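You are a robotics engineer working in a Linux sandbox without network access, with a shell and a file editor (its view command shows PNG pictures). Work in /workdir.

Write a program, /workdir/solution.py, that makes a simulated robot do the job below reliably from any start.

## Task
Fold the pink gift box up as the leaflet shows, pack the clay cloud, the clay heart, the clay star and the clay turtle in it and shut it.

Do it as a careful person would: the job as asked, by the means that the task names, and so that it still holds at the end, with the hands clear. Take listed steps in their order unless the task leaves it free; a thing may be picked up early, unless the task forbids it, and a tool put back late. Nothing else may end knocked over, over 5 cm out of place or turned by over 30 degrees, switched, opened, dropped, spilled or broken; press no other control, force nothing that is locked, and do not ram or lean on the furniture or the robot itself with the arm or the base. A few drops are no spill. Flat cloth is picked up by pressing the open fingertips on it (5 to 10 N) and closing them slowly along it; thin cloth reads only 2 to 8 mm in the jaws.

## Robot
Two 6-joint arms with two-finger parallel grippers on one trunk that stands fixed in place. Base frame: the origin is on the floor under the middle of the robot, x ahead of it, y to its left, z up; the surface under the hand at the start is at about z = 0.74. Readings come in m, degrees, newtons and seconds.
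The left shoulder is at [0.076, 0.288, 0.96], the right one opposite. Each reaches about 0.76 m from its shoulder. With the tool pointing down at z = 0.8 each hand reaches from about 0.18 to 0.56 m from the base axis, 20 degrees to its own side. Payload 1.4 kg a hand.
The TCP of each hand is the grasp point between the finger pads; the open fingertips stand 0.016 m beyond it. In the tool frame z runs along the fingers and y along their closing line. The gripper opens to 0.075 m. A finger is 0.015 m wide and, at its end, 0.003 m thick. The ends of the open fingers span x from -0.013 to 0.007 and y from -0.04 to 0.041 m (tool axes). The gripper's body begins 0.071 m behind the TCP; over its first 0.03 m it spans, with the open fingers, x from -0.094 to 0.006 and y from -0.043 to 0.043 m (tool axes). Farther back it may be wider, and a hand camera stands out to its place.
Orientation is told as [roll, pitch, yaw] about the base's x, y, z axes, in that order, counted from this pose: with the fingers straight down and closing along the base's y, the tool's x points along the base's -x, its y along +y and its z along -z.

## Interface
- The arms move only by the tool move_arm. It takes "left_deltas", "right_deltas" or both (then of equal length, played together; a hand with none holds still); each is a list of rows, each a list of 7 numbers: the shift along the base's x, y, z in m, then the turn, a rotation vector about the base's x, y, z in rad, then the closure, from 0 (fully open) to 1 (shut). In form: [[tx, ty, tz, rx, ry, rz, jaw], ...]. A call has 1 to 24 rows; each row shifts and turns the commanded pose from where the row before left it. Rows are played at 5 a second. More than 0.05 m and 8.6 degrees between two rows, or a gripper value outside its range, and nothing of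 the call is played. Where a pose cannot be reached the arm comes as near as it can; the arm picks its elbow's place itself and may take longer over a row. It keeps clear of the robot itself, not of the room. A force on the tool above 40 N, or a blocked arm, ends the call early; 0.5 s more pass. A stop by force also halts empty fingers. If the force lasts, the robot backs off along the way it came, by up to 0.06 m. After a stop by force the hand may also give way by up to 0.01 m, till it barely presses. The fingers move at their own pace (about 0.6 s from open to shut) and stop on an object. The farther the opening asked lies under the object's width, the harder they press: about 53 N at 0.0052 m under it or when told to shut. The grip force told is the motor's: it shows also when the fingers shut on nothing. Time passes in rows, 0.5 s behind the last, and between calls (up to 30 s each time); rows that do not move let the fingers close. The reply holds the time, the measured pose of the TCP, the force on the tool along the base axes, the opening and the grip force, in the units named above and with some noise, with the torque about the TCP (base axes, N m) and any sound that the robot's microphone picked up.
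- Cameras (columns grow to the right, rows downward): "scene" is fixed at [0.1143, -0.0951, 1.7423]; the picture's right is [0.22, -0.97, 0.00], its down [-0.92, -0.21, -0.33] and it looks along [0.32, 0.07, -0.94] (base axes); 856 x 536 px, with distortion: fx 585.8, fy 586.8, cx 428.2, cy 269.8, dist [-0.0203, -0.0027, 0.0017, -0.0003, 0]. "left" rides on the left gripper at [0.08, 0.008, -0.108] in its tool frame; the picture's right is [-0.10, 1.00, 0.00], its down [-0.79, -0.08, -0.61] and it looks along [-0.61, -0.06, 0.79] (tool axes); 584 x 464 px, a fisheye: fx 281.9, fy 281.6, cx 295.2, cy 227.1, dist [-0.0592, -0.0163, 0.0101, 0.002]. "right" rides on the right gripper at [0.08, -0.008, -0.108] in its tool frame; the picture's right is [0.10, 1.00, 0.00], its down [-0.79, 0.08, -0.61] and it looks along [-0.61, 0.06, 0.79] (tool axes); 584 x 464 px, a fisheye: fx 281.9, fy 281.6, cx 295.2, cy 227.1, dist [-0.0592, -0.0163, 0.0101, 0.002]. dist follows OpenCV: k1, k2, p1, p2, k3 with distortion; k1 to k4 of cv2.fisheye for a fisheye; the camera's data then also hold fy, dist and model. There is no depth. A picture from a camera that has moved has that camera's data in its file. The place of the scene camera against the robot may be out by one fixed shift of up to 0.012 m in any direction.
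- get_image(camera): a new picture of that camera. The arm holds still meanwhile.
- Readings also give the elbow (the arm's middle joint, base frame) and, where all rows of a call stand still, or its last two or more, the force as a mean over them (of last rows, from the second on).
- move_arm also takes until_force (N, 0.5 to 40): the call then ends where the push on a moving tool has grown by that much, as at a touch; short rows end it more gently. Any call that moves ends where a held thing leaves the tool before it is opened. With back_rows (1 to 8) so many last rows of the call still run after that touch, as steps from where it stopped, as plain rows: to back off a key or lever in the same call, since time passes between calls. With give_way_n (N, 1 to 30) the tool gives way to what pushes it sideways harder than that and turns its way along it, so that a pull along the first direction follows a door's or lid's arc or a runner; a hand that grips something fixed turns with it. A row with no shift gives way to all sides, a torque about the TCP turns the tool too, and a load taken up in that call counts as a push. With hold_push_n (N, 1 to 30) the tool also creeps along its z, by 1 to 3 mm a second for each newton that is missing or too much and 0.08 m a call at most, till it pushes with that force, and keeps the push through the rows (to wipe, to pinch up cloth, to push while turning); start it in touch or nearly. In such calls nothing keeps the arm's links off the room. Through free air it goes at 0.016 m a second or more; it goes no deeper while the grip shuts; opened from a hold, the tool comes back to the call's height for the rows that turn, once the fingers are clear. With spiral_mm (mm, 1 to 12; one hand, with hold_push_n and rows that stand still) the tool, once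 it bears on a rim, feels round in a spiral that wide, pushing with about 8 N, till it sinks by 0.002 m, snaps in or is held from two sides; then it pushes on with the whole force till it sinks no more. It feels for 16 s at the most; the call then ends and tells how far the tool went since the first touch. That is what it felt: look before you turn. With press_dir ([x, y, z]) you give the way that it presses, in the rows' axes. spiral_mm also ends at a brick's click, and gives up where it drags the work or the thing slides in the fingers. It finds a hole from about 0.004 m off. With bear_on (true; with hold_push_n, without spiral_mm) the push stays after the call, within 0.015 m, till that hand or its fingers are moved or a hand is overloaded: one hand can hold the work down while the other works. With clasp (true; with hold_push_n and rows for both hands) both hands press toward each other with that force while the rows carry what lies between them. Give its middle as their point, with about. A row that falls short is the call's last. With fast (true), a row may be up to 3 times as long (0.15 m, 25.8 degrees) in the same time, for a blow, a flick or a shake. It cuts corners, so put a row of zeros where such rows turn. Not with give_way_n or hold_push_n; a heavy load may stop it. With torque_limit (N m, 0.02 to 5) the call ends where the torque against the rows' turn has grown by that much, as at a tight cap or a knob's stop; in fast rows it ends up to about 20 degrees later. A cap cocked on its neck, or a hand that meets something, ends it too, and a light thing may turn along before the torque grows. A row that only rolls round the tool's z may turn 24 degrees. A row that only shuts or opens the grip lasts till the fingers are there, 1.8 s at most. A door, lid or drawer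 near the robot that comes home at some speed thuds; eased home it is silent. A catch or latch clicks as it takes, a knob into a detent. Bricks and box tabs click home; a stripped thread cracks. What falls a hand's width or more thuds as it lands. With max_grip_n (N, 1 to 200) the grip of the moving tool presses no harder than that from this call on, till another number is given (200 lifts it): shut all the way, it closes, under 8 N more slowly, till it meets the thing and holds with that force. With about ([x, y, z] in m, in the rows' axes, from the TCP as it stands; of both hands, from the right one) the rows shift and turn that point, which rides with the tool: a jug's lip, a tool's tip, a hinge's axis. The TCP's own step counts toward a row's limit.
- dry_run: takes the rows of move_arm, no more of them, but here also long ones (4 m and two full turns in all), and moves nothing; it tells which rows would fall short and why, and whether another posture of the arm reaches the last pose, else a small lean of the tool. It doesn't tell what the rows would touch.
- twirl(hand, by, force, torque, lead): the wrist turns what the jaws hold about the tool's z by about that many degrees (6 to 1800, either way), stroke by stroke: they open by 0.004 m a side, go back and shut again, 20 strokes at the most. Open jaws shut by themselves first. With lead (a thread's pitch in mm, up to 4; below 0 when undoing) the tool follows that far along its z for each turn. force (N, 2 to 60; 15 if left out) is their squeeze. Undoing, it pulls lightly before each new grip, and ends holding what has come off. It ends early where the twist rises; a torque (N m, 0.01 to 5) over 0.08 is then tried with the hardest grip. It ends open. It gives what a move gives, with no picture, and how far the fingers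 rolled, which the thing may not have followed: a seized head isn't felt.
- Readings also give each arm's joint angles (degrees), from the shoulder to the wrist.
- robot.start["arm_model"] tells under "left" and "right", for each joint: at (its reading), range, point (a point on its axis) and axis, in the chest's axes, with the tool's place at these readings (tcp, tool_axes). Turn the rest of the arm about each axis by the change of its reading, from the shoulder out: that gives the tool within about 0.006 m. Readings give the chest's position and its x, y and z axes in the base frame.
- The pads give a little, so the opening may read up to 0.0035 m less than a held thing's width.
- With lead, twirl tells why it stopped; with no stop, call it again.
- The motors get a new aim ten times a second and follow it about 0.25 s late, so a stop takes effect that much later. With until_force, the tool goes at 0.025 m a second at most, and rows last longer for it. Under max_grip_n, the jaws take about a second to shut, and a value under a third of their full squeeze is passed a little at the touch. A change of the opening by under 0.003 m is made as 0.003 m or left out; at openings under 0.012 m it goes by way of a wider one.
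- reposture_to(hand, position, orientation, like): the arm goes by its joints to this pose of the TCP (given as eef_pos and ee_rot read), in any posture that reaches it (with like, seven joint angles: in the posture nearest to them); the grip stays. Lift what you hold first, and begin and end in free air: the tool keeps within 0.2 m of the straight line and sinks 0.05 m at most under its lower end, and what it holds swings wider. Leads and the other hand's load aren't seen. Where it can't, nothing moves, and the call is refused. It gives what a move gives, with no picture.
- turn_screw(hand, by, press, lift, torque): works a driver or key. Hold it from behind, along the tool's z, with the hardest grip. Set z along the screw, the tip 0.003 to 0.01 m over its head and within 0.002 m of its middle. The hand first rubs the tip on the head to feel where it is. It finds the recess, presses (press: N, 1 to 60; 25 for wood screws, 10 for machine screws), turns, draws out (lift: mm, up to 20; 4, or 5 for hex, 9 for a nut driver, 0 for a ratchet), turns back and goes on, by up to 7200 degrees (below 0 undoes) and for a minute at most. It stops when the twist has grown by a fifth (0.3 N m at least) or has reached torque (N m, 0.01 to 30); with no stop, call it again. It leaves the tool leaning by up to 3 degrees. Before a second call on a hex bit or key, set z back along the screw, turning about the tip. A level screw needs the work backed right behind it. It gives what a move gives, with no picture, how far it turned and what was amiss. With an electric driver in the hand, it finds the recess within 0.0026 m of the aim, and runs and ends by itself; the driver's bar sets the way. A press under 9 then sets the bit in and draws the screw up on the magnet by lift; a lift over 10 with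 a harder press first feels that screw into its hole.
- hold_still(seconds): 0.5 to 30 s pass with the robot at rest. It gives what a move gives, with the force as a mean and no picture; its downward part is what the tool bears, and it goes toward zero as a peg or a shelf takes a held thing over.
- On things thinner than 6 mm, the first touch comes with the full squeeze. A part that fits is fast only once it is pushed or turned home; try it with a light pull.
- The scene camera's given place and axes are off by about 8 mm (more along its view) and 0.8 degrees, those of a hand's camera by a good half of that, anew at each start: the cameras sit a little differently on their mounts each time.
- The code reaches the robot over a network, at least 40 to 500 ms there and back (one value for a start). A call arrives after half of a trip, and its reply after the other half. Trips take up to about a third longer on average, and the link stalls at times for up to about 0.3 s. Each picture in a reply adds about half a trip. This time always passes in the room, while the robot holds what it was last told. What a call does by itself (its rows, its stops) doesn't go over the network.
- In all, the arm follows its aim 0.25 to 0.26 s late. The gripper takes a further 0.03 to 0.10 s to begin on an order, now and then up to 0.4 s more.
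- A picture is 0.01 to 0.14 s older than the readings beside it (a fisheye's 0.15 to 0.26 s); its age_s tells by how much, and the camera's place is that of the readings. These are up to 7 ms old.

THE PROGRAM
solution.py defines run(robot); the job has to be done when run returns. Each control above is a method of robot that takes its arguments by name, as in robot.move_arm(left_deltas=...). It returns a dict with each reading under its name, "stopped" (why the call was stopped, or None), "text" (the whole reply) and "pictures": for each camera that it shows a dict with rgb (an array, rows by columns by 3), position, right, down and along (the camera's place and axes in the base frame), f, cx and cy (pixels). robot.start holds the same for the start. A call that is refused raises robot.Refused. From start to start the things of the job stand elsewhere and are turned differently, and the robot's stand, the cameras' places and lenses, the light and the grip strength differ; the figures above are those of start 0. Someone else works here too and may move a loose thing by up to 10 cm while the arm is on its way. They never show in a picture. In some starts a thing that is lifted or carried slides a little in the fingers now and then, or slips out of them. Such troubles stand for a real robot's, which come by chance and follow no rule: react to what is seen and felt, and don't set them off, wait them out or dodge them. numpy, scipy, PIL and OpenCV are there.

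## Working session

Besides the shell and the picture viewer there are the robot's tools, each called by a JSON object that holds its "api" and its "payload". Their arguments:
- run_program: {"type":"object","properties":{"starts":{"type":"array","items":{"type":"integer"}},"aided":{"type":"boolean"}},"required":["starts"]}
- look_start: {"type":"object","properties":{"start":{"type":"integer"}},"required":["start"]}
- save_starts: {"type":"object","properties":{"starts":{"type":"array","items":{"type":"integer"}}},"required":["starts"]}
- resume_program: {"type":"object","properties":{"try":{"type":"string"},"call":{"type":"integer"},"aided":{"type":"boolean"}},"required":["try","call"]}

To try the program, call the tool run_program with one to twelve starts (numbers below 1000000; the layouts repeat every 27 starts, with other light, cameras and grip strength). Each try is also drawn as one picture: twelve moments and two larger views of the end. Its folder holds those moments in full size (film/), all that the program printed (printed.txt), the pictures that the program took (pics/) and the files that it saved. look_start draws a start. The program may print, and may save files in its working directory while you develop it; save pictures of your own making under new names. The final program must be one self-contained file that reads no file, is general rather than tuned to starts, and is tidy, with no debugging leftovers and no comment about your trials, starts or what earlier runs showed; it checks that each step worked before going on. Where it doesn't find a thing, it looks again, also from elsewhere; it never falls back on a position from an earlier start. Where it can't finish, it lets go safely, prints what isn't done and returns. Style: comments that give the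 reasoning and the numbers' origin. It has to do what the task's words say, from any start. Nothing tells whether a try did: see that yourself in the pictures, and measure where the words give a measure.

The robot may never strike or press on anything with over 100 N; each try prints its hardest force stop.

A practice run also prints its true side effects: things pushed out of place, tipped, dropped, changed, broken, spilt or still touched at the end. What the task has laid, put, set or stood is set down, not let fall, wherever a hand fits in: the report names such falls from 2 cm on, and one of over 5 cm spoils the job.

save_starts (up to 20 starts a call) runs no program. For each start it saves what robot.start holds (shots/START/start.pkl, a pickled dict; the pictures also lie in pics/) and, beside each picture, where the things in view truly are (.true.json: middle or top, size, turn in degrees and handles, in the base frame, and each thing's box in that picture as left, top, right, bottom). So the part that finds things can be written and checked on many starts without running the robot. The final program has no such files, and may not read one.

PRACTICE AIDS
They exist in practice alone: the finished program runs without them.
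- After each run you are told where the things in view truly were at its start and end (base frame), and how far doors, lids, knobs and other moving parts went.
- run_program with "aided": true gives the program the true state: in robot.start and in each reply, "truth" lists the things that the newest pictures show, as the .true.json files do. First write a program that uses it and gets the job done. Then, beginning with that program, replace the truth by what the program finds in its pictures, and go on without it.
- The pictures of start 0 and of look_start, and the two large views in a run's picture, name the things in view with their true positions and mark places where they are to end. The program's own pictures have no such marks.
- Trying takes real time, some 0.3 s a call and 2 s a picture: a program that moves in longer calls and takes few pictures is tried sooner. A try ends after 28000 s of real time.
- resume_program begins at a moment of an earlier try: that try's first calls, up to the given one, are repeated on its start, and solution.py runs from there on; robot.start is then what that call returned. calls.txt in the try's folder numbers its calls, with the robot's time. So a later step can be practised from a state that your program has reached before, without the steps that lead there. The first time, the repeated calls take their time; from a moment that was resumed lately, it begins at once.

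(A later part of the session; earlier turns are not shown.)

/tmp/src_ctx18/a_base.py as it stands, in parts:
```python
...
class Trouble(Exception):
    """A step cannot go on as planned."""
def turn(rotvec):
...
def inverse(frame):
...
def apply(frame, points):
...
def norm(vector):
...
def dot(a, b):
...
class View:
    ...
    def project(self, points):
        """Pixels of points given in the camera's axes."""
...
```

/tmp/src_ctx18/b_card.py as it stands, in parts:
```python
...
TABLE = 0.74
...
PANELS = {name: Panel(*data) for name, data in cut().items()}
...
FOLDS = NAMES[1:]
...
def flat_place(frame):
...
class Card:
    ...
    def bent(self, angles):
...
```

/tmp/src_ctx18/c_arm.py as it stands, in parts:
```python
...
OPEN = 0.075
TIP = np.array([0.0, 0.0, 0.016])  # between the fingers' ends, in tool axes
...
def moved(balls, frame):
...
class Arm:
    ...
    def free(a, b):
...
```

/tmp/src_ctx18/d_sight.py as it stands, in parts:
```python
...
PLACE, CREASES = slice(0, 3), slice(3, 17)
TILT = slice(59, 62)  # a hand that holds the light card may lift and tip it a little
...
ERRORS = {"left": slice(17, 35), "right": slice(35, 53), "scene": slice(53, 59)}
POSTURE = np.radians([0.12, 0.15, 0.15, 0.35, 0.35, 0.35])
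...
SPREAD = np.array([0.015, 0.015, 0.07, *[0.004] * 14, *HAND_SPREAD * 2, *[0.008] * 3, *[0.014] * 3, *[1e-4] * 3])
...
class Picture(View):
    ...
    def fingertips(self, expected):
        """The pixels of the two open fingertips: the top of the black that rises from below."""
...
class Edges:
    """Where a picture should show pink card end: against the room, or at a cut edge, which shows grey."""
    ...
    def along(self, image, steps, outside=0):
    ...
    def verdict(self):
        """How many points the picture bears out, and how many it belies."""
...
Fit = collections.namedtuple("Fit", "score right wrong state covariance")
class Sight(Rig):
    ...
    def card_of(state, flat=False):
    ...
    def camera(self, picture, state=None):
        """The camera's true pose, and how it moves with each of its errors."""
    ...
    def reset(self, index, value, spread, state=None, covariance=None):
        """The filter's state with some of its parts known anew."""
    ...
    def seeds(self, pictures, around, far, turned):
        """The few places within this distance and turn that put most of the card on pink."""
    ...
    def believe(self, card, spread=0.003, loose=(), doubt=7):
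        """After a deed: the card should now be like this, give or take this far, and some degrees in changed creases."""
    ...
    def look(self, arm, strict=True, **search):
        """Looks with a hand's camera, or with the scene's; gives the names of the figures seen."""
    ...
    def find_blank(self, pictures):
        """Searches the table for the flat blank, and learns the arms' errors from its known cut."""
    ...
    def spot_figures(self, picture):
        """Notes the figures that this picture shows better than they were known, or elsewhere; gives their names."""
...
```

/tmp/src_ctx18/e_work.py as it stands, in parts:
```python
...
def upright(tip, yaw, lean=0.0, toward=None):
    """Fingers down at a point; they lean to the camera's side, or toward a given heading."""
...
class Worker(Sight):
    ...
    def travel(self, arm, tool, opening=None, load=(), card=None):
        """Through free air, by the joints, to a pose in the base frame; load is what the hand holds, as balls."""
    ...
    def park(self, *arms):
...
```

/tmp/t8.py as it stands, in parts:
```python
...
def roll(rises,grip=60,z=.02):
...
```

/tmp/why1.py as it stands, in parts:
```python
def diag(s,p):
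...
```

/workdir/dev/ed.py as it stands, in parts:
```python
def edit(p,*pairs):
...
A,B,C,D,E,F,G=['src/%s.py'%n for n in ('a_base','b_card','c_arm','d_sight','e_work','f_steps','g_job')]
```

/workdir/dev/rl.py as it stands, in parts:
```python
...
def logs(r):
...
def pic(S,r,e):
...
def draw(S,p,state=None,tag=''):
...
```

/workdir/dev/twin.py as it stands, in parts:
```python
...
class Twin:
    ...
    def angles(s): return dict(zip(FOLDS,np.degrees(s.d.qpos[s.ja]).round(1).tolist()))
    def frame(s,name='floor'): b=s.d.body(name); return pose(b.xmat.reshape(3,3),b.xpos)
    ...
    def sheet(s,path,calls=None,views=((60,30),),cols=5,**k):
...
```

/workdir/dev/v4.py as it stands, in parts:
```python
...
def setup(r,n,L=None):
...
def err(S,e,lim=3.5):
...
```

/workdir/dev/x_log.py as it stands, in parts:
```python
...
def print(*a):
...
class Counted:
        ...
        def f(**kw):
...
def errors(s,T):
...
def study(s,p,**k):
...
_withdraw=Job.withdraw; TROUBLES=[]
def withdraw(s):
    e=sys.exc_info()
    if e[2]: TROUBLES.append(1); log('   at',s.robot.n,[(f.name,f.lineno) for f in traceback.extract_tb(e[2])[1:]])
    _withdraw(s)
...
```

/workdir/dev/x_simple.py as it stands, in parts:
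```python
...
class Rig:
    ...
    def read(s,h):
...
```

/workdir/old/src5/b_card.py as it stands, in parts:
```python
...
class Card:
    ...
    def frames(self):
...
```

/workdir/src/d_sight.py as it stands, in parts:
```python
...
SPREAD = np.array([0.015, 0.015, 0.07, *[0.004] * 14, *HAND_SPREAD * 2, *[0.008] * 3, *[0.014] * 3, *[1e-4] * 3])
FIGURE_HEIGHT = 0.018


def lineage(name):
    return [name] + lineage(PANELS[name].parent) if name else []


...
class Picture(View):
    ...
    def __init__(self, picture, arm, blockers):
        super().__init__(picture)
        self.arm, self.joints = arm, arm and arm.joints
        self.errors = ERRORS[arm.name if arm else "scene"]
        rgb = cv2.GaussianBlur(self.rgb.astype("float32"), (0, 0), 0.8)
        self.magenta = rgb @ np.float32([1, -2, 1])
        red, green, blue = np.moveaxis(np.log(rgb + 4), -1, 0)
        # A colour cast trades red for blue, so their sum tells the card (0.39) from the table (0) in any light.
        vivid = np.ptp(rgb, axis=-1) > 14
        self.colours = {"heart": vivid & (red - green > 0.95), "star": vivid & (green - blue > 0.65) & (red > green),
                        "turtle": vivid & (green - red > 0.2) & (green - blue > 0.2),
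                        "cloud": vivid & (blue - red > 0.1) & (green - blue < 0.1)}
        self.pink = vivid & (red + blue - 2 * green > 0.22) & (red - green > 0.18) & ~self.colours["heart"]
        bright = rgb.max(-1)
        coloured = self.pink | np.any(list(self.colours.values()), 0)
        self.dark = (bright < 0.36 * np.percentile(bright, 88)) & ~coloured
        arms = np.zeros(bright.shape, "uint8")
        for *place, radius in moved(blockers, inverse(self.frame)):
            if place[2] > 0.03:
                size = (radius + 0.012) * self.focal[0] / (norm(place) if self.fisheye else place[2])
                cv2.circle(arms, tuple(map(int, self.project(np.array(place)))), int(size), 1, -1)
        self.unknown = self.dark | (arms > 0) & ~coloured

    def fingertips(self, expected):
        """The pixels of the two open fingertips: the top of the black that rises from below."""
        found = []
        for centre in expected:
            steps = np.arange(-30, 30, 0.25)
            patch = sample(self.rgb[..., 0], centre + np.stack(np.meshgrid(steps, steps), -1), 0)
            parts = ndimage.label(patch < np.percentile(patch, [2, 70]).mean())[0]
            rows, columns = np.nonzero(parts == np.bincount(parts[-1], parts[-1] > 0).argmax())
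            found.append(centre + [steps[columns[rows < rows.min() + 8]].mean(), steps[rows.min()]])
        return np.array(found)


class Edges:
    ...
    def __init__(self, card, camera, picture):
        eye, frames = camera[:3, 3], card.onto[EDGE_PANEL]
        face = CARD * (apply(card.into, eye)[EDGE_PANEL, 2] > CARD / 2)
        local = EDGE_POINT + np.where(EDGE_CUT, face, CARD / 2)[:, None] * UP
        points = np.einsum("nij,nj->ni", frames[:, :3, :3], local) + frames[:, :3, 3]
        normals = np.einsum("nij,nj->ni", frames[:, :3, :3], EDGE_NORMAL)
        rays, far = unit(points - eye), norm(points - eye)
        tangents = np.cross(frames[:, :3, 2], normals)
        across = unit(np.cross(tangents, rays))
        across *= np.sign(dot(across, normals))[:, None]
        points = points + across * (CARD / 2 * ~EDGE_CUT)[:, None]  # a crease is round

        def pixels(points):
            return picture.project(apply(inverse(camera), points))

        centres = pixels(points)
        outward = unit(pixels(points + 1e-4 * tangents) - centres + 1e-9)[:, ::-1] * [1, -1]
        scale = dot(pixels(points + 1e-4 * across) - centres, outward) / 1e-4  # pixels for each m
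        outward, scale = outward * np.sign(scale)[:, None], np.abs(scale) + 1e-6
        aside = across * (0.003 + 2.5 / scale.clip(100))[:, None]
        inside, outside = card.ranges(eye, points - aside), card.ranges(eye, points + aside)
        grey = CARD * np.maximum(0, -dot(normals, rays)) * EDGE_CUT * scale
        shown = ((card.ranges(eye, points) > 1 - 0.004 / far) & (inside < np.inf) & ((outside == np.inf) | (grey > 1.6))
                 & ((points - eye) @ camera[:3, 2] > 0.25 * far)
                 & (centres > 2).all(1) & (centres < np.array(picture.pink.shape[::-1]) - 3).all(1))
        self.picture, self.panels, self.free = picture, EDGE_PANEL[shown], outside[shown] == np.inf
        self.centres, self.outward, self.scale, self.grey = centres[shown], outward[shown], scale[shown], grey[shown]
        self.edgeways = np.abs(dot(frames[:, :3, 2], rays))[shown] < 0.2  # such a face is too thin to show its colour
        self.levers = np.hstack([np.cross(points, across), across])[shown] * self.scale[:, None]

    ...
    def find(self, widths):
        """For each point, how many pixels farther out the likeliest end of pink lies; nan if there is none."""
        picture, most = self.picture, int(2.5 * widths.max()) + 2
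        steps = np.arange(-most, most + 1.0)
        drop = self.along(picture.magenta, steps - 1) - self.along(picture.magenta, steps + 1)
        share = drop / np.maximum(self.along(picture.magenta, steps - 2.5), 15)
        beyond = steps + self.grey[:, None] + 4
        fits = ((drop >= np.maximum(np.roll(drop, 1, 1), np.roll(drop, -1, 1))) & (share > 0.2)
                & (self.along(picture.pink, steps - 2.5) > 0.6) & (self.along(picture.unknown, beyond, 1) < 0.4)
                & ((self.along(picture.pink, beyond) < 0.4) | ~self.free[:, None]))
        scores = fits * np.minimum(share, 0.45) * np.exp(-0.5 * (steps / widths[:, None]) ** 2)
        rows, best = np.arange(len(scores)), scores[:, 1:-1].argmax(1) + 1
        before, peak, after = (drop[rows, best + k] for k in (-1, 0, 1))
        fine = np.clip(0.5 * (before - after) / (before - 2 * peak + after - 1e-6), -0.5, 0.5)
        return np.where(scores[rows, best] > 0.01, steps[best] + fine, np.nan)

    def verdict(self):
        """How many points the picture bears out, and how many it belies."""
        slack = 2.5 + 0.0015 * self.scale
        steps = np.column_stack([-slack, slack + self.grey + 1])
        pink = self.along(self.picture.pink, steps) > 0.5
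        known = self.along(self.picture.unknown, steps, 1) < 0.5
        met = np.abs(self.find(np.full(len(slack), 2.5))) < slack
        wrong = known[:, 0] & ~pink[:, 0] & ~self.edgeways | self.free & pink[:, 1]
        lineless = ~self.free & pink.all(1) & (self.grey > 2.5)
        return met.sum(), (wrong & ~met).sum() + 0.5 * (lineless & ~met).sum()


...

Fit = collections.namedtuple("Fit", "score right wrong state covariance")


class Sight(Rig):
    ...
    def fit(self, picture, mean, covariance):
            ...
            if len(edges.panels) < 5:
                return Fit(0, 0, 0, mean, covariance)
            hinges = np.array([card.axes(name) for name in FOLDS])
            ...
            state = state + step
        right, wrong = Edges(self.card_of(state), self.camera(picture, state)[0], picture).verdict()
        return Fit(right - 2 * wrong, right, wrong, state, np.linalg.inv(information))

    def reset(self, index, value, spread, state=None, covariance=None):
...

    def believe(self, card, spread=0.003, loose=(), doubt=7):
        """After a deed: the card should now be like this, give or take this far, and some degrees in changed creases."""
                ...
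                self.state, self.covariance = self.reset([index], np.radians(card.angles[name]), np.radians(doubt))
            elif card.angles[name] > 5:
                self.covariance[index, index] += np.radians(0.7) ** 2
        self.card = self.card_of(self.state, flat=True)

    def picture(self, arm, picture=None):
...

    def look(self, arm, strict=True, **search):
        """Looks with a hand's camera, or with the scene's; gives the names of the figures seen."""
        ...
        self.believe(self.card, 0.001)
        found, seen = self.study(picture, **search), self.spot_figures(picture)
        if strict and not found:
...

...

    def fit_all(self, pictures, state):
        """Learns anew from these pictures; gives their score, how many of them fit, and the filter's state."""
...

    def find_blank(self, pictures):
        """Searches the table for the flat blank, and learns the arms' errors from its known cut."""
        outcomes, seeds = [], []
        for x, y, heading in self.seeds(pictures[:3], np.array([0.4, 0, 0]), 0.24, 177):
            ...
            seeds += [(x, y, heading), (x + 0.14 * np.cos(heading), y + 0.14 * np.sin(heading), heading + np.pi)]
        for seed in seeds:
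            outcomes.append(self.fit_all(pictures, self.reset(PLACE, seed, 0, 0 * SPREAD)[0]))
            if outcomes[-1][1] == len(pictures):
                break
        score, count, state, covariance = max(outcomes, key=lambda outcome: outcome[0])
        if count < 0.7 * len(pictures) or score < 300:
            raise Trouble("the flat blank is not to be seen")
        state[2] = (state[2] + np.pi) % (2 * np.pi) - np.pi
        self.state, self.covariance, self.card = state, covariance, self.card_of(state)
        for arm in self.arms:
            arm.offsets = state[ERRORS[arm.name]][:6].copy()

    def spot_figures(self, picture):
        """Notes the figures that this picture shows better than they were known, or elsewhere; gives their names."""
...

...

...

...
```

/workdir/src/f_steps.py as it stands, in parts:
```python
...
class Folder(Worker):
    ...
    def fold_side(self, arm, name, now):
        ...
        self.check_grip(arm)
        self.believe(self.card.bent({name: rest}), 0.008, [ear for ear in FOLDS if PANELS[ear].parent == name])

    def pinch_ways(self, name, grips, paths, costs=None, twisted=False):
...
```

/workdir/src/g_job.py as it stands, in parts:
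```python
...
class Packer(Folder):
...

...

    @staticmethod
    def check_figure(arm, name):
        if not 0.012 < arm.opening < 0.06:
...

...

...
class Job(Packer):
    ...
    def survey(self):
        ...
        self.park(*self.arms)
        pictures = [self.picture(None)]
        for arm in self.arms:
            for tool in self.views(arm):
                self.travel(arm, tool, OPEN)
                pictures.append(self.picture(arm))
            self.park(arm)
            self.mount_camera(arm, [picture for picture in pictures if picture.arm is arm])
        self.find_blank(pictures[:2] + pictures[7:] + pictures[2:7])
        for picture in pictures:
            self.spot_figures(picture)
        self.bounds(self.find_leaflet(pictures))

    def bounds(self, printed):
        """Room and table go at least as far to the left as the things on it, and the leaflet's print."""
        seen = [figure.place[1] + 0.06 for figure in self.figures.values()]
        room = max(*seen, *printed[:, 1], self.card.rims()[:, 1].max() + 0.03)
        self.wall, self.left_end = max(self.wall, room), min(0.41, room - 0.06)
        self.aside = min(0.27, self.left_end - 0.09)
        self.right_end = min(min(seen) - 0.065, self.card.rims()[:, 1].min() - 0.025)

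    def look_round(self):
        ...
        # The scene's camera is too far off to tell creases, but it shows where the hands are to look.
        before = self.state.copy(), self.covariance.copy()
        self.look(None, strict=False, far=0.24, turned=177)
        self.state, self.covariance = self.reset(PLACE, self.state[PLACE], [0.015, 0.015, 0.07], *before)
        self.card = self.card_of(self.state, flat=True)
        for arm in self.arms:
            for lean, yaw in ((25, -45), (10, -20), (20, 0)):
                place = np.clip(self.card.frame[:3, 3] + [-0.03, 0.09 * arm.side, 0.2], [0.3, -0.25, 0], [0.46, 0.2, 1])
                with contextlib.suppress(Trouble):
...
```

View /workdir/pics/a.jpg

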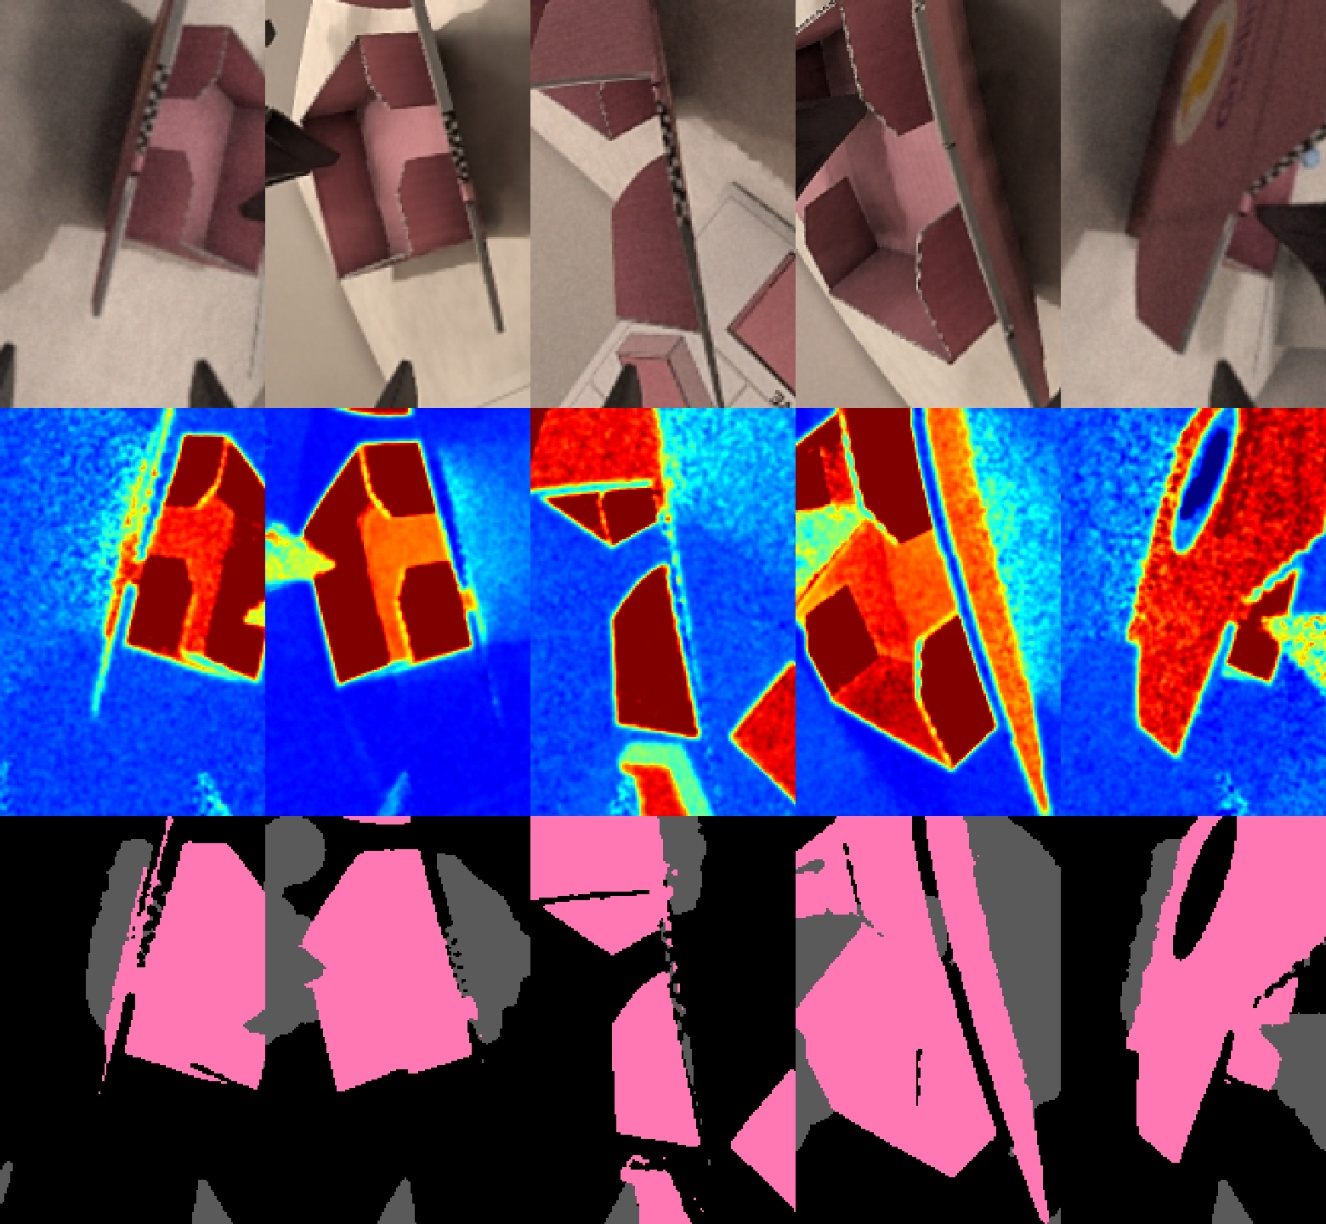

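```bash
cd /workdir; cp -r src /tmp/src_ctx19; cat dev/ed.py; cat src/b_card.py | sed -n 60,149p; grep -h -o "'heard': '[^']*'" runs/063_start*/log.txt | sort | uniq -c; grep -h "heard" runs/063_start{0,13,16,20,5}/log.txt | cut -c1-120
```

```text
def edit(p,*pairs):
    p='/workdir/'+p; s=open(p).read()
    for a,b in pairs:
        if isinstance(a,tuple): i=s.index(a[0]); j=s.index(a[1],i) if a[1] else len(s); s=s[:i]+b+s[j:]; continue
        assert s.count(a)==1,(p,a,s.count(a)); s=s.replace(a,b)
    open(p,'w').write(s)
A,B,C,D,E,F,G=['src/%s.py'%n for n in ('a_base','b_card','c_arm','d_sight','e_work','f_steps','g_job')]
        """Which of these points of the flat blank lie on this panel."""
        x, y = points[..., 0, None], points[..., 1, None]
        (ax, ay), (bx, by) = self.outline.T, np.roll(self.outline, -1, 0).T
        crossed = ((ay > y) != (by > y)) & (x < ax + (y - ay) * (bx - ax) / (by - ay + 1e-12))
        return crossed.sum(-1) % 2 == 1


PANELS = {name: Panel(*data) for name, data in cut().items()}
NAMES = list(PANELS)
FOLDS = NAMES[1:]
BOUNDS = np.array([panel.bounds.T for panel in PANELS.values()])


def outlines():
    """Points along the cut edges and creases: panel number, place, outward normal, and whether it is a cut edge."""
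    found = []
    for number, panel in enumerate(PANELS.values()):
        for a, b in zip(panel.outline, np.roll(panel.outline, -1, 0)):
            count, normal = round(norm(b - a) / 0.007), unit([b[1] - a[1], a[0] - b[0]])
            for point in np.linspace(a, b, 2 * count + 1)[1::2]:
                is_cut = not any(other.holds(point + 0.0008 * normal) for other in PANELS.values())
                if is_cut or panel.parent and PANELS[panel.parent].holds(point + 0.0008 * normal):
                    found.append((number, [*point, 0], [*normal, 0], is_cut))
    return map(np.array, zip(*found))


EDGE_PANEL, EDGE_POINT, EDGE_NORMAL, EDGE_CUT = outlines()


def place_at(x, y, heading):
    return pose(about(UP, heading), np.stack(np.broadcast_arrays(x, y, TABLE), -1))


def flat_place(frame):
    return np.array([*frame[:2, 3], np.degrees(np.arctan2(frame[1, 0], frame[0, 0]))])


def kept(deepest):
    """The angle at which a crease rests after it was held for some seconds at this angle.

    Measured: it is elastic for 13 degrees, and springs back by half a degree more for each degree it keeps.
    """
    return max(0.0, (deepest - 13) / 1.52)


class Card:
    """The floor's pose and every crease's angle in degrees."""

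    def __init__(self, frame, angles=None):
        self.frame = frame
        self.angles = dict.fromkeys(FOLDS, 0.0) | (angles or {})
        self.frames = {"floor": frame}  # for each panel, from the flat blank to where it now is
        for name in FOLDS:
            panel = PANELS[name]
            self.frames[name] = self.frames[panel.parent] @ hinge(panel.crease, panel.axis, self.angles[name])
        self.onto = np.array(list(self.frames.values()))
        self.into = inverse(self.onto)

    def bent(self, angles):
        return Card(self.frame, self.angles | angles)

    def at(self, frame):
        return Card(frame, self.angles)

    def toward(self, other, share):
        return Card(between(self.frame, other.frame, share),
                    {name: angle + share * (other.angles[name] - angle) for name, angle in self.angles.items()})

    def axes(self, name):
        """The crease axes of a panel as they have turned with it."""
        return self.frames[name] @ PANELS[name].axes

    def rims(self):
        return np.vstack([apply(self.frames[name], panel.rim) for name, panel in PANELS.items()])

    def clearance(self, balls, ignore=()):
        """How far these balls (x, y, z, radius) are from the card."""
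        heeded = [name not in ignore for name in NAMES]
        local = apply(self.into[heeded], balls[:, :3])
        beside = (local[..., :2] @ BOUNDS[heeded, :2] - BOUNDS[heeded, 2:]).max(-1, initial=0)
        over = np.maximum(np.abs(local[..., 2] - CARD / 2) - CARD / 2, 0)
        return (np.hypot(beside, over) - balls[:, 3]).min(initial=1)

    def ranges(self, eye, points):
        """For the rays from the eye to these points: at what share of the way they first meet the card."""
        start, ends = apply(self.into, eye)[:, None], apply(self.into, points)
        shares = (CARD / 2 - start[..., 2]) / (ends[..., 2] - start[..., 2] + 1e-12)
        met = start[..., :2] + shares[..., None] * (ends - start)[..., :2]
        inside = (met @ BOUNDS[:, :2] - BOUNDS[:, 2:]).max(-1) < 0.001
        return np.where(inside & (shares > 0), shares, np.inf).min(0)
      6 'heard': 'click, click'
   !! 445 {'heard': 'click, click'}
   !! 483 {'heard': 'click, click'}
   !! 421 {'heard': 'click, click'}
   !! 444 {'heard': 'click, click'}
   !! 442 {'heard': 'click, click'}
```

```bash
cd /workdir; cat > /tmp/e.py <<'E'
exec(open('/workdir/dev/ed.py').read())
edit(D,
('''FIGURE_HEIGHT = 0.018
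''','''FIGURE_HEIGHT = 0.018
# Where creases may have come to rest when their step went wrong; those that are worked together are tried together.
RESTS = {("front", "rim", "inner"): [(0, 0, 0), (22, 0, 0), (45, 0, 0), (45, 30, 20), (55, 60, 55), (90, 85, 95)],
         ("back", "lid"): [(0, 0), (18, 0), (35, 0), (50, 0), (20, 45), (45, 25), (45, 50), (70, 70), (88, 90)]}
RESTS |= {(name,): [-8, 15, 40, 65, 88] for name in FOLDS if name not in sum(RESTS, ())}
'''),
(('''        arms = np.zeros(bright.shape, "uint8")''','''    def fingertips('''),
'''        arms, near = np.zeros((2, *bright.shape), "uint8")
        for *place, radius in moved(blockers, inverse(self.frame)):
            if place[2] > 0.03:
                scale = self.focal[0] / (norm(place) if self.fisheye else place[2])
                for mask, more in ((arms, 0.012), (near, 0.05)):
                    cv2.circle(mask, tuple(map(int, self.project(np.array(place)))), int((radius + more) * scale), 1, -1)
        # Deep shadow is as dark as the robot, which in a hand's picture fills the part from the fingertips down.
        near[int(self.project(apply(inverse(arm.mount), TIP))[1]) - 35 if arm else 0:] = 1
        border = ndimage.binary_dilation(ndimage.binary_opening(bright < 8, iterations=3), iterations=6)
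        self.unknown = self.dark & (near > 0) | (arms > 0) & ~coloured | border

'''),
('''Fit = collections.namedtuple("Fit", "score right wrong state covariance")
''','''class Fit(collections.namedtuple("Fit", "right wrong state covariance")):
    """A state of the filter, and how many points of the card's edges the pictures bear out and belie."""

    @property
    def score(self):
        return self.right - 2 * self.wrong

    @property
    def good(self):
        return self.wrong <= 0.14 * self.right + 2

    @property
    def fair(self):
        """Panels seen edge-on belie some points even at their true place."""
        return self.wrong <= 0.33 * self.right + 4
'''),
('return Fit(0, 0, 0, mean, covariance)','return Fit(0, 0, mean, covariance)'),
('''        right, wrong = Edges(self.card_of(state), self.camera(picture, state)[0], picture).verdict()
        return Fit(right - 2 * wrong, right, wrong, state, np.linalg.inv(information))
''','''        return Fit(*Edges(self.card_of(state), self.camera(picture, state)[0], picture).verdict(),
                   state, np.linalg.inv(information))

    def fit_all(self, pictures, state, covariance):
        """One picture after the other; nothing is learnt from those that do not fit."""
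        fits = []
        for picture in pictures:
            if picture.arm:
                state, covariance = self.reset(picture.errors.start + np.arange(6, 12), 0, POSTURE, state, covariance)
            fits.append(self.fit(picture, state, covariance))
            if fits[-1].fair:
                state, covariance = fits[-1][2:]
        return Fit(sum(fit.right for fit in fits), sum(fit.wrong for fit in fits), state, covariance)
'''),
(('''    @staticmethod
    def good(fit):''','''    def believe('''),
'''    def study(self, pictures, far=0.12, turned=30):
        """Fits the card to pictures; tells whether it is there as believed, or within this distance and turn."""
        state, covariance = self.reset(TILT, 0, [0.005, 0.05, 0.05] if self.holder else 1e-4)
        best = self.fit_creases(pictures, state, covariance)
        if not best.good:
            looser = np.zeros(len(state))
            looser[PLACE], looser[CREASES] = [0.008, 0.008, 0.05], np.radians(8) * (np.abs(state[CREASES]) > 0.1)
            best = max(best, self.fit_creases(pictures, state, covariance + np.diag(looser ** 2)),
                       key=lambda fit: fit.score)
        if not best.good:
            for seed in self.seeds(pictures, flat_place(self.card.frame), far, turned):
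                fit = self.fit_creases(pictures, *self.reset(PLACE, seed, [0.012, 0.012, 0.07], state, covariance))
                if fit.good and fit.right > 45 and fit.score > best.score + 25:
                    best = fit
        if best.fair:
            self.adopt(best)
        return best.fair

    def adopt(self, fit):
        self.state, self.covariance = fit[2:]
        self.card = self.card_of(self.state, flat=True)
        for arm in self.arms:
            arm.offsets = self.state[ERRORS[arm.name]][:12].reshape(2, 6).sum(0)

    def fit_creases(self, pictures, *prior):
        """Creases that are all but unknown are tried at each of their likely rests."""
        best = self.fit_all(pictures, *prior)
        for names, rests in RESTS.items():
            index = [CREASES.start + FOLDS.index(name) for name in names]
            if prior[1][index, index].max() > np.radians(20) ** 2:
                fits = [self.fit_all(pictures, *self.reset(index, np.radians(rest), 0.2, *prior)) for rest in rests]
                scores = [fit.score for fit in fits]
                if np.ptp(scores) > 12 and max(scores) > best.score:
                    best = fits[np.argmax(scores)]
                    prior = self.reset(index, best.state[index], 0.15, *prior)
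        return best

'''),
('''            elif card.angles[name] > 5:
                self.covariance[index, index] += np.radians(0.7) ** 2
''','''            elif card.angles[name] > 5:
                # The lid's own weight and the least touch shift where the back wall rests.
                self.covariance[index, index] += np.radians(2.5 if name == "back" and card.angles[name] > 12 else 0.7) ** 2
'''),
('''    def look(self, arm, strict=True, **search):''','''    def look(self, arm, strict=True):'''),
('self.study(picture, **search), self','self.study([picture]), self'),
(('''    def fit_all(self, pictures, state):''','''    def find_blank('''),''),
(('''        for seed in seeds:
            outcomes.append(''','''    def spot_figures('''),
'''        for seed in seeds:
            seed = *seed[:2], (seed[2] + np.pi) % (2 * np.pi) - np.pi
            fits.append(self.fit_all(pictures, self.reset(PLACE, seed, 0, 0 * SPREAD)[0], np.diag(SPREAD ** 2)))
            if fits[-1].wrong < 0.08 * fits[-1].right:
                break
        best = max(fits, key=lambda fit: fit.score)
        if not best.good or best.score < 300:
            raise Trouble("the flat blank is not to be seen")
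        self.adopt(best)

'''),
('outcomes, seeds = [], []','fits, seeds = [], []'),
)
edit(G,
(('''        before = self.state.copy(), self.covariance.copy()''','''    def withdraw('''),
'''        pictures = [self.picture(None)]
        middle = np.append(self.seeds(pictures, flat_place(self.card.frame), 0.24, 177)[0][:2], TABLE)
        if norm(middle - self.card.frame[:3, 3]) < 0.04:
            middle = self.card.frame[:3, 3]
        for arm in self.arms:
            for lean, yaw in ((25, -45), (10, -20), (20, 0)):
                place = np.clip(middle + [-0.03, 0.09 * arm.side, 0.2], [0.3, -0.25, 0], [0.46, 0.2, 1])
                with contextlib.suppress(Trouble):
                    self.travel(arm, upright(place, yaw * arm.side, lean), OPEN)
                    pictures.insert(0, self.picture(arm))
                    break
            self.park(arm)
        found = self.study(pictures, 0.24, 177)
        for picture in pictures:
            self.spot_figures(picture)
        if not found:
            raise Trouble("the card is not to be made out")

'''))
E
python /tmp/e.py; grep -n "good(" src/*.py; sed -n 1,183p src/a_base.py | grep -n "def \|class "
```

```text
src/d_sight.py:168:    def good(self):
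19:class Trouble(Exception):
23:def turn(rotvec):
27:def rotvec(matrix):
31:def about(axis, degrees):
36:def pose(rotation, position=(0, 0, 0)):
42:def shift(vector):
46:def inverse(frame):
50:def apply(frame, points):
56:def hinge(point, axis, degrees):
61:def between(a, b, share):
66:def gap(a, b):
71:def norm(vector):
75:def unit(vector):
79:def dot(a, b):
83:def sincos(degrees):
87:class Chain:
91:    def __init__(self, model, chest):
105:    def forward(self, joints):
122:    def solve(self, tool):
141:    def jacobian(self, joints, point):
147:class View:
150:    def __init__(self, picture):
159:    def project(self, points):
176:    def rays(self, pixels):
```

```bash
cd /workdir; cat > /tmp/e.py <<'E'
exec(open('/workdir/dev/ed.py').read())
edit(G,
(('''        pictures = [self.picture(None)]
        middle =''','''        for arm in self.arms:
            for lean'''),'''        pictures, before = [self.picture(None)], (self.state.copy(), self.covariance.copy())
        self.study(pictures, 0.24, 177)
'''),
('np.clip(middle + [','np.clip(self.card.frame[:3, 3] + ['),
('''        found = self.study(pictures, 0.24, 177)
''','''        self.state, self.covariance = self.reset(PLACE, self.state[PLACE], [0.015, 0.015, 0.07], *before)
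        found = self.study(pictures, 0.24, 177)
'''))
edit(F,
('''        self.believe(self.card.bent({name: rest}), 0.008, [ear for ear in FOLDS if PANELS[ear].parent == name])
''','''        # On the way its ears have borne on the flat front and back, and stand a little outward now.
        ears = {ear: -12 for ear in FOLDS if PANELS[ear].parent == name and self.card.angles[ear] < 30}
        self.believe(self.card.bent({name: rest} | ears), 0.008)
'''))
E
python /tmp/e.py; cat > dev/v5.py <<'E'
# replay of all looks of real runs with the present study(); prints the doubtful ones
__name__='x'; exec(open('/workdir/dev/v4.py').read())
for r in sys.argv[1:]:
    r=r if 'start' in r else '063_start'+r
    L=logs(r); E=[e for e in L['looks'] if 'prior' in e]; i=0; t0=time.time(); cnt=collections.Counter()
    while i<len(E):
        e=E[i]; S,p,_=setup(r,e['n'],L); ps=[p]; i+=1
        if r.startswith('063'):
            for ear in FOLDS:
                k=3+FOLDS.index(ear)
                if ear.endswith('ear') and S.card.angles[PANELS[ear].parent]>60 and abs(S.card.angles[ear])<1.5: S.state[k]=np.radians(-12)
            if S.card.angles['back']>12: k=3+FOLDS.index('back'); S.covariance[k,k]+=np.radians(3)**2
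            S.card=S.card_of(S.state,True)
        t=time.time()
        if e['cam']=='scene':
            before=S.state.copy(),S.covariance.copy(); S.study(ps,.24,177); mounts={}
            for _ in range(2):
                if i<len(E) and E[i]['cam']!='scene' and E[i]['n']-e['n']<14: ps.insert(0,pic(S,r,E[i])); i+=1
            S.state,S.covariance=S.reset(PLACE,S.state[PLACE],[.015,.015,.07],*before)
        got=[]; ad=S.adopt; S.adopt=lambda f:(got.append(f),ad(f))
        ok=S.study(ps,*((.24,177) if len(ps)>1 else ()))
        T=dict(angles={})
        for q in ps[::-1]: T['angles'].update(q.entry['truth']['angles']); T.update({k:v for k,v in q.entry['truth'].items() if k!='angles'})
        d=flat_place(S.card.frame)-T.get('place',flat_place(S.card.frame)); d[2]=(d[2]+180)%360-180
        worst=max([abs(S.card.angles[k]-v) for k,v in T['angles'].items()],default=0)
        kind='BAD' if not ok else 'good' if got[-1].good else 'fair'; cnt[kind]+=1
        if kind!='good' or worst>8.5 or norm(d[:2])>.02 or len(ps)>1 and worst>6: print(r[4:],e['n'],e['cam'][0],len(ps),kind,'%d/%d'%got[-1][:2] if got else '',err(S,dict(truth=T),6),'%.0fs'%(time.time()-t),flush=True)
    print(r,dict(cnt),'%.0fs'%(time.time()-t0),flush=True)
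E
(python dev/v5.py 0 1 2 4 5 8 > /tmp/o1 2>&1 & python dev/v5.py 9 13 14 16 19 20 > /tmp/o2 2>&1; wait); cat /tmp/o1 /tmp/o2 | cut -c1-200
```

```text
start0 702 r 1 good 139/8 [-6 -9 -1] rim=94-10 0s
start0 747 r 1 BAD  [ -2 -23   1] flap=128-39 lid=64+26 rim=92-7 1s
start0 754 s 3 good 441/51 [-5 -6 -1] flap=89+39 5s
start0 831 r 1 BAD  [  46 -158  -12] lid=81+9 back=5+83 1s
start0 837 l 1 BAD  [-121  -48   16] back=15-10 1s
start0 841 s 3 good 500/44 [-3 -7 -1] flap=72+22 5s
start0 917 r 1 fair 142/23 [-9 -1 -1] back=15+82 1s
start0 923 l 1 BAD  [-5 -1 -1]  1s
start0 932 r 1 BAD  [ 3  1 -1] flap=89-18 lid=49+49 1s
start0 976 r 1 fair 153/31 [-6 -3 -1] back=14+85 lid=48+32 flap=89-18 1s
start0 981 l 1 fair 132/22 [-7 -6 -1]  1s
start0 1043 r 1 fair 120/29 [-7 -4 -1] back=12+87 1s
063_start0 {'good': 72, 'BAD': 5, 'fair': 4} 30s
063_start1 {'good': 16} 13s
start2 66 l 1 fair 71/12 [  1 -10  -2]  1s
063_start2 {'good': 12, 'fair': 1} 4s
063_start4 {'good': 10} 3s
start5 244 r 1 good 69/11 [4 0 0] right back ear=-10+7 right front ear=-10+12 left back ear=-13+8 0s
start5 258 r 1 good 154/20 [ 5 -5  1] right front ear=-10+11 left back ear=-13+7 0s
start5 268 r 1 BAD  [ 4 -5  2] right front ear=-10+11 left back ear=-13+7 1s
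start5 488 r 1 BAD  [ 9  6 -1] right side=90-6 1s
063_start5 {'good': 48, 'BAD': 2} 30s
063_start8 {'good': 31} 13s
063_start9 {'good': 27} 6s
start13 263 l 1 good 81/1 [-9  6  2] right back ear=-14+10 0s
start13 496 l 1 good 139/6 [-2  7  2] rim=81+9 inner=98-8 0s
start13 515 r 1 good 71/0 [-4  5  1] inner=99-9 rim=82+8 0s
start13 551 r 1 good 171/3 [-6  9  1] inner=98-9 rim=82+7 0s
start13 785 r 1 BAD  [-3 -5  4] flap=117-29 1s
start13 866 r 1 BAD  [ 114 -117   -2] lid=83+7 flap=97-9 back=-0+88 1s
start13 870 r 1 BAD  [-35  10 -83] lid=100-16 flap=77+20 1s
063_start13 {'good': 67, 'BAD': 3} 24s
063_start14 {'good': 21} 19s
start16 136 l 1 fair 87/16 [-4 -3 -1]  1s
start16 504 l 1 good 134/11 [-7 -2 -2] rim=95-9 0s
063_start16 {'good': 49, 'fair': 1} 21s
start19 394 l 1 fair 104/32 [-1  7  2]  1s
start19 445 s 3 good 648/4 [1 8 1] rim=84-36 inner=96-45 3s
start19 516 s 3 good 616/3 [1 8 1] rim=94-45 inner=86-36 3s
063_start19 {'good': 36, 'fair': 1} 13s
start20 248 l 1 good 97/1 [-6 -4  0] right front ear=-1-11 0s
start20 255 r 1 good 67/11 [-7 -2  1] right back ear=-1-11 right front ear=-1-11 0s
start20 268 r 1 good 153/12 [-4 -4 -1] right back ear=-1-11 right front ear=-1-11 0s
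start20 280 r 1 good 103/14 [-4 -2  0] right back ear=-1-10 right side=82+7 0s
start20 287 l 1 good 83/2 [-9 -4  0] right front ear=-1-11 right side=82+6 right back ear=-1-11 0s
start20 411 l 1 fair 150/26 [-6 -2  0]  1s
063_start20 {'good': 61, 'fair': 1} 25s
```

```bash
cd /workdir; cat > /tmp/a.py <<'E'
__name__='x'; exec(open('/workdir/dev/v4.py').read())
r='063_start5'; ims=[]
S,p,e=setup(r,481); ims.append(draw(S,p,e['post'],'481 post')); print(np.degrees(e['post'][CREASES]).round(), np.degrees(np.sqrt(np.diag(e['prior'][1])[CREASES])).round(1))
S,p,e=setup(r,488); ims.append(draw(S,p,S.state,'prior')); print(np.degrees(np.sqrt(np.diag(S.covariance)[CREASES])).round(1), e['truth'])
for back in (24,30,36,42):
    st,cv=S.reset([3+FOLDS.index('back')],np.radians(back),.07); st,cv=S.reset(TILT,0,[.005,.05,.05],st,cv); f=S.fit_all([p],st,cv); f1=S.fit(p,st,cv); print(back,f[:2],np.degrees(f1.state[CREASES]).round(),flat_place(S.card_of(f1.state).frame)); ims.append(draw(S,p,f1.state,str(back)))
sheet(ims,scale=.85)
E
python /tmp/a.py; grep -n . runs/063_start5/calls.txt | sed -n '476,490p' | cut -c1-120
```

```text
[88. 90. 90. 30. -0. -0. 93. 89. 91.  0. 83. 88. 90.  0.] [1.7 4.2 4.4 7.  0.2 0.2 2.  7.2 2.2 0.2 2.5 7.  2.6 0.2]
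[1.9 4.2 4.5 1.5 0.2 0.2 2.2 7.2 2.4 0.2 2.5 6.7 2.8 0.2] {'angles': {'rim': 93.4, 'front': 89.5, 'inner': 87.1, 'left front ear': 89.6, 'right front ear': 89.6, 'left wing': -0.0, 'left side': 89.6, 'flap': -1.4, 'right side': 89.6, 'lid': -0.6}, 'figs': {'cloud': array([0.48, 0.33, 0.75]), 'heart': array([0.26, 0.41, 0.75]), 'star': array([0.42, 0.41, 0.75]), 'turtle': array([0.34, 0.41, 0.75])}, 'place': array([   0.41,   -0.01, -119.  ]), 'tilt': 0}
24 (np.int64(50), np.float64(81.0)) [88. 90. 90. 23. -0. -0. 92. 89. 91.  0. 83. 88. 90.  0.] [   0.42   -0.   -118.64]
30 (np.int64(99), np.float64(71.0)) [88. 90. 90. 29. -0. -0. 92. 89. 91.  0. 83. 88. 90.  0.] [   0.42   -0.01 -118.87]
36 (np.int64(92), np.float64(6.0)) [88. 90. 90. 36. -0. -0. 93. 89. 91.  0. 83. 88. 90.  0.] [   0.42   -0.01 -119.16]
42 (np.int64(89), np.float64(6.0)) [88. 90. 90. 38. -0. -0. 93. 89. 91.  0. 83. 88. 90.  0.] [   0.42   -0.01 -118.83]
476:476 906.4 s move_arm
477:477 907.3 s move_arm
478:478 909.0 s move_arm
479:479 910.4 s move_arm
480:480 911.6 s hold_still
481:481 911.7 s get_image
482:482 917.0 s dry_run
483:483 919.7 s move_arm
484:484 921.4 s move_arm
485:485 922.2 s move_arm
486:486 926.0 s move_arm
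487:487 927.1 s hold_still
488:488 927.2 s get_image
489:489 929.7 s move_arm
490:490 930.8 s move_arm
```

View /workdir/pics/a.jpg

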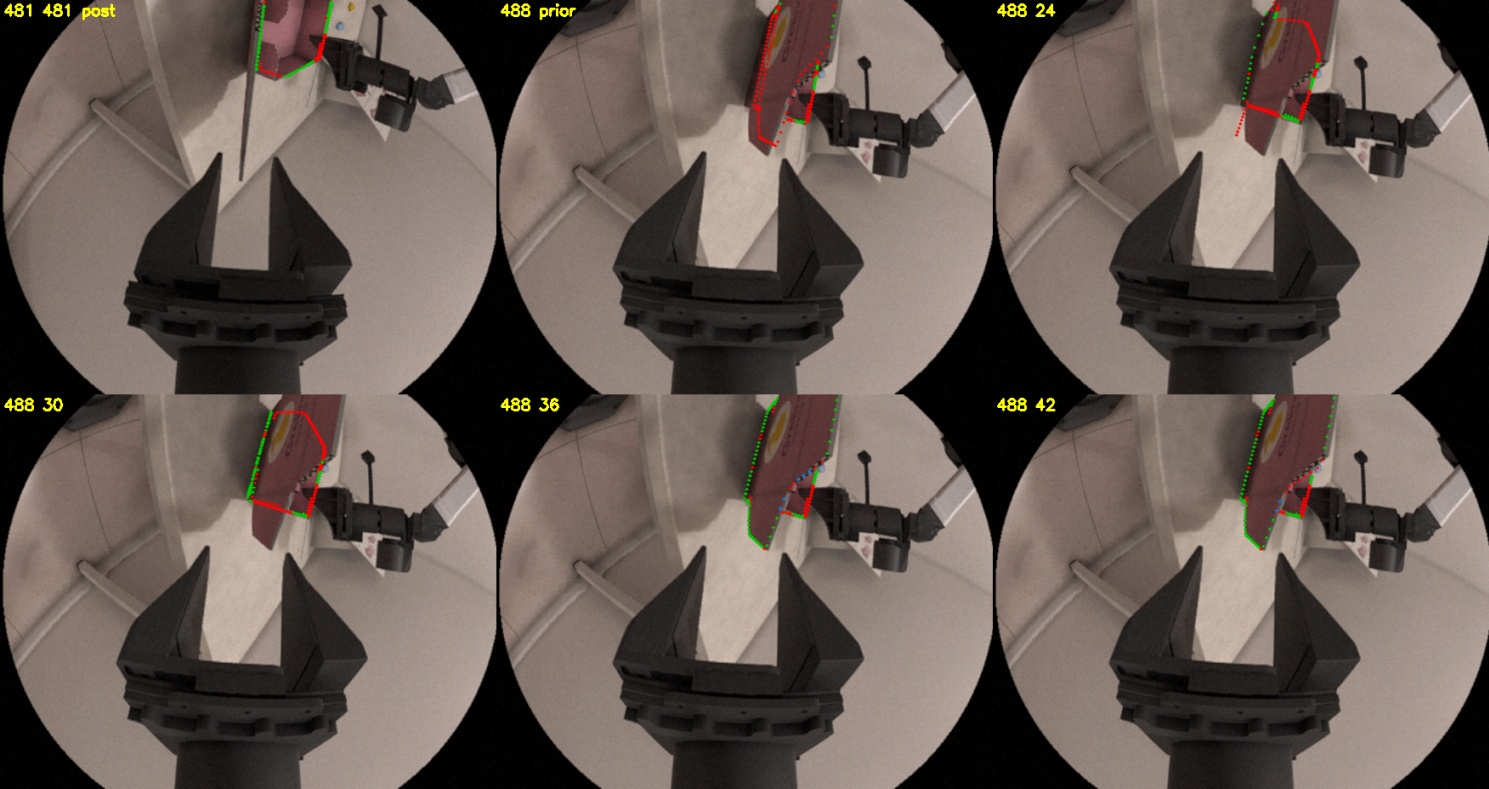

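```bash
cd /workdir; cat > /tmp/e.py <<'E'
exec(open('/workdir/dev/ed.py').read())
edit(D,
('''        bright = rgb.max(-1)
''','''        self.bright = bright = rgb.max(-1)
'''),
('''        self.edgeways = np.abs(dot(frames[:, :3, 2], rays))[shown] < 0.2  # such a face is too thin to show its colour
''','''        self.facing = np.abs(dot(frames[:, :3, 2], rays))[shown]
'''),
('''        scores = fits * np.minimum(share, 0.45)''','''        # A panel seen edge-on shows no colour; it is a dark line, which can be told only against a light ground.
        rise = self.along(picture.bright, beyond - 3) - self.along(picture.bright, beyond - 5)
        darker = rise / np.maximum(self.along(picture.bright, beyond), 15)
        line = ((rise >= np.maximum(np.roll(rise, 1, 1), np.roll(rise, -1, 1))) & (darker > 0.15) & self.free[:, None]
                & (self.along(picture.pink | picture.unknown, beyond, 1) < 0.4) & (self.along(picture.unknown, beyond - 9) < 0.4))
        drop, share, fits = np.where(self.facing[:, None] < 0.1, [rise, darker, line], [drop, share, fits])
        scores = fits * np.minimum(share, 0.45)'''),
('& ~self.edgeways |','& (self.facing > 0.2) |'),
('''            best = max(best, self.fit_creases(pictures, state, covariance + np.diag(looser ** 2)),
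                       key=lambda fit: fit.score)
''','''            back = np.radians(7) * np.eye(len(state))[CREASES.start + FOLDS.index("back")]
            for sign in (0, 1, -1) if self.card.angles["back"] > 12 else [0]:
                fit = self.fit_creases(pictures, state + sign * back, covariance + np.diag(looser ** 2))
                best = fit if fit.score > best.score + 10 else best
'''),
('max(scores) > best.score:','max(scores) > best.score + 10:'),
)
E
python /tmp/e.py; python dev/v4.py 5:481 5:526 13:576 16:524 20:544 19:394 0:231 5:567 5:610; python - <<'E'
exec(open('/workdir/dev/rl.py').read())
for s in (0,5,13,16,20):
    print(s,[(e['n'],round(e['truth']['angles']['back'])) for e in logs('063_start%d'%s)['looks'] if e['truth']['angles'].get('back',0)>10][:14])
E
```

```text
0 [(184, 15), (486, 34), (488, 34), (500, 34), (526, 32), (529, 32), (537, 31), (539, 31), (565, 31), (569, 31), (579, 31), (582, 31), (596, 22), (624, 30)]
5 [(189, 22), (506, 34), (513, 34), (518, 34), (521, 34), (547, 32), (549, 32), (557, 32), (562, 32), (589, 32), (591, 32), (601, 32), (605, 32), (632, 30)]
13 [(193, 21), (559, 34), (561, 34), (569, 33), (571, 33), (597, 31), (599, 31), (609, 31), (611, 31), (652, 31), (672, 31), (676, 31), (695, 31), (699, 31)]
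16 [(161, 20), (486, 34), (488, 34), (497, 32), (499, 32), (532, 12), (547, 20), (563, 20), (566, 20), (582, 20), (590, 20), (593, 20), (601, 20), (604, 20)]
20 [(198, 19), (506, 35), (508, 35), (564, 27), (580, 27), (583, 27), (597, 27), (600, 27), (613, 27), (616, 27), (631, 27), (636, 27), (638, 27), (642, 26)]Traceback (most recent call last):
  File "/workdir/dev/v4.py", line 17, in <module>
    f=S.fit_creases(p,S.state,S.covariance); S.card=S.card_of(f.state,True); print(a,f.right,f.wrong,err(S,e),'tilt',e['truth'].get('tilt'),(f.state[TILT]*[1e3,57,57]).round(1))
  File "/workdir/src/d_sight.py", line 310, in fit_creases
    best = self.fit_all(pictures, *prior)
  File "/workdir/src/d_sight.py", line 246, in fit_all
    for picture in pictures:
                   ^^^^^^^^
TypeError: 'Picture' object is not iterable
```

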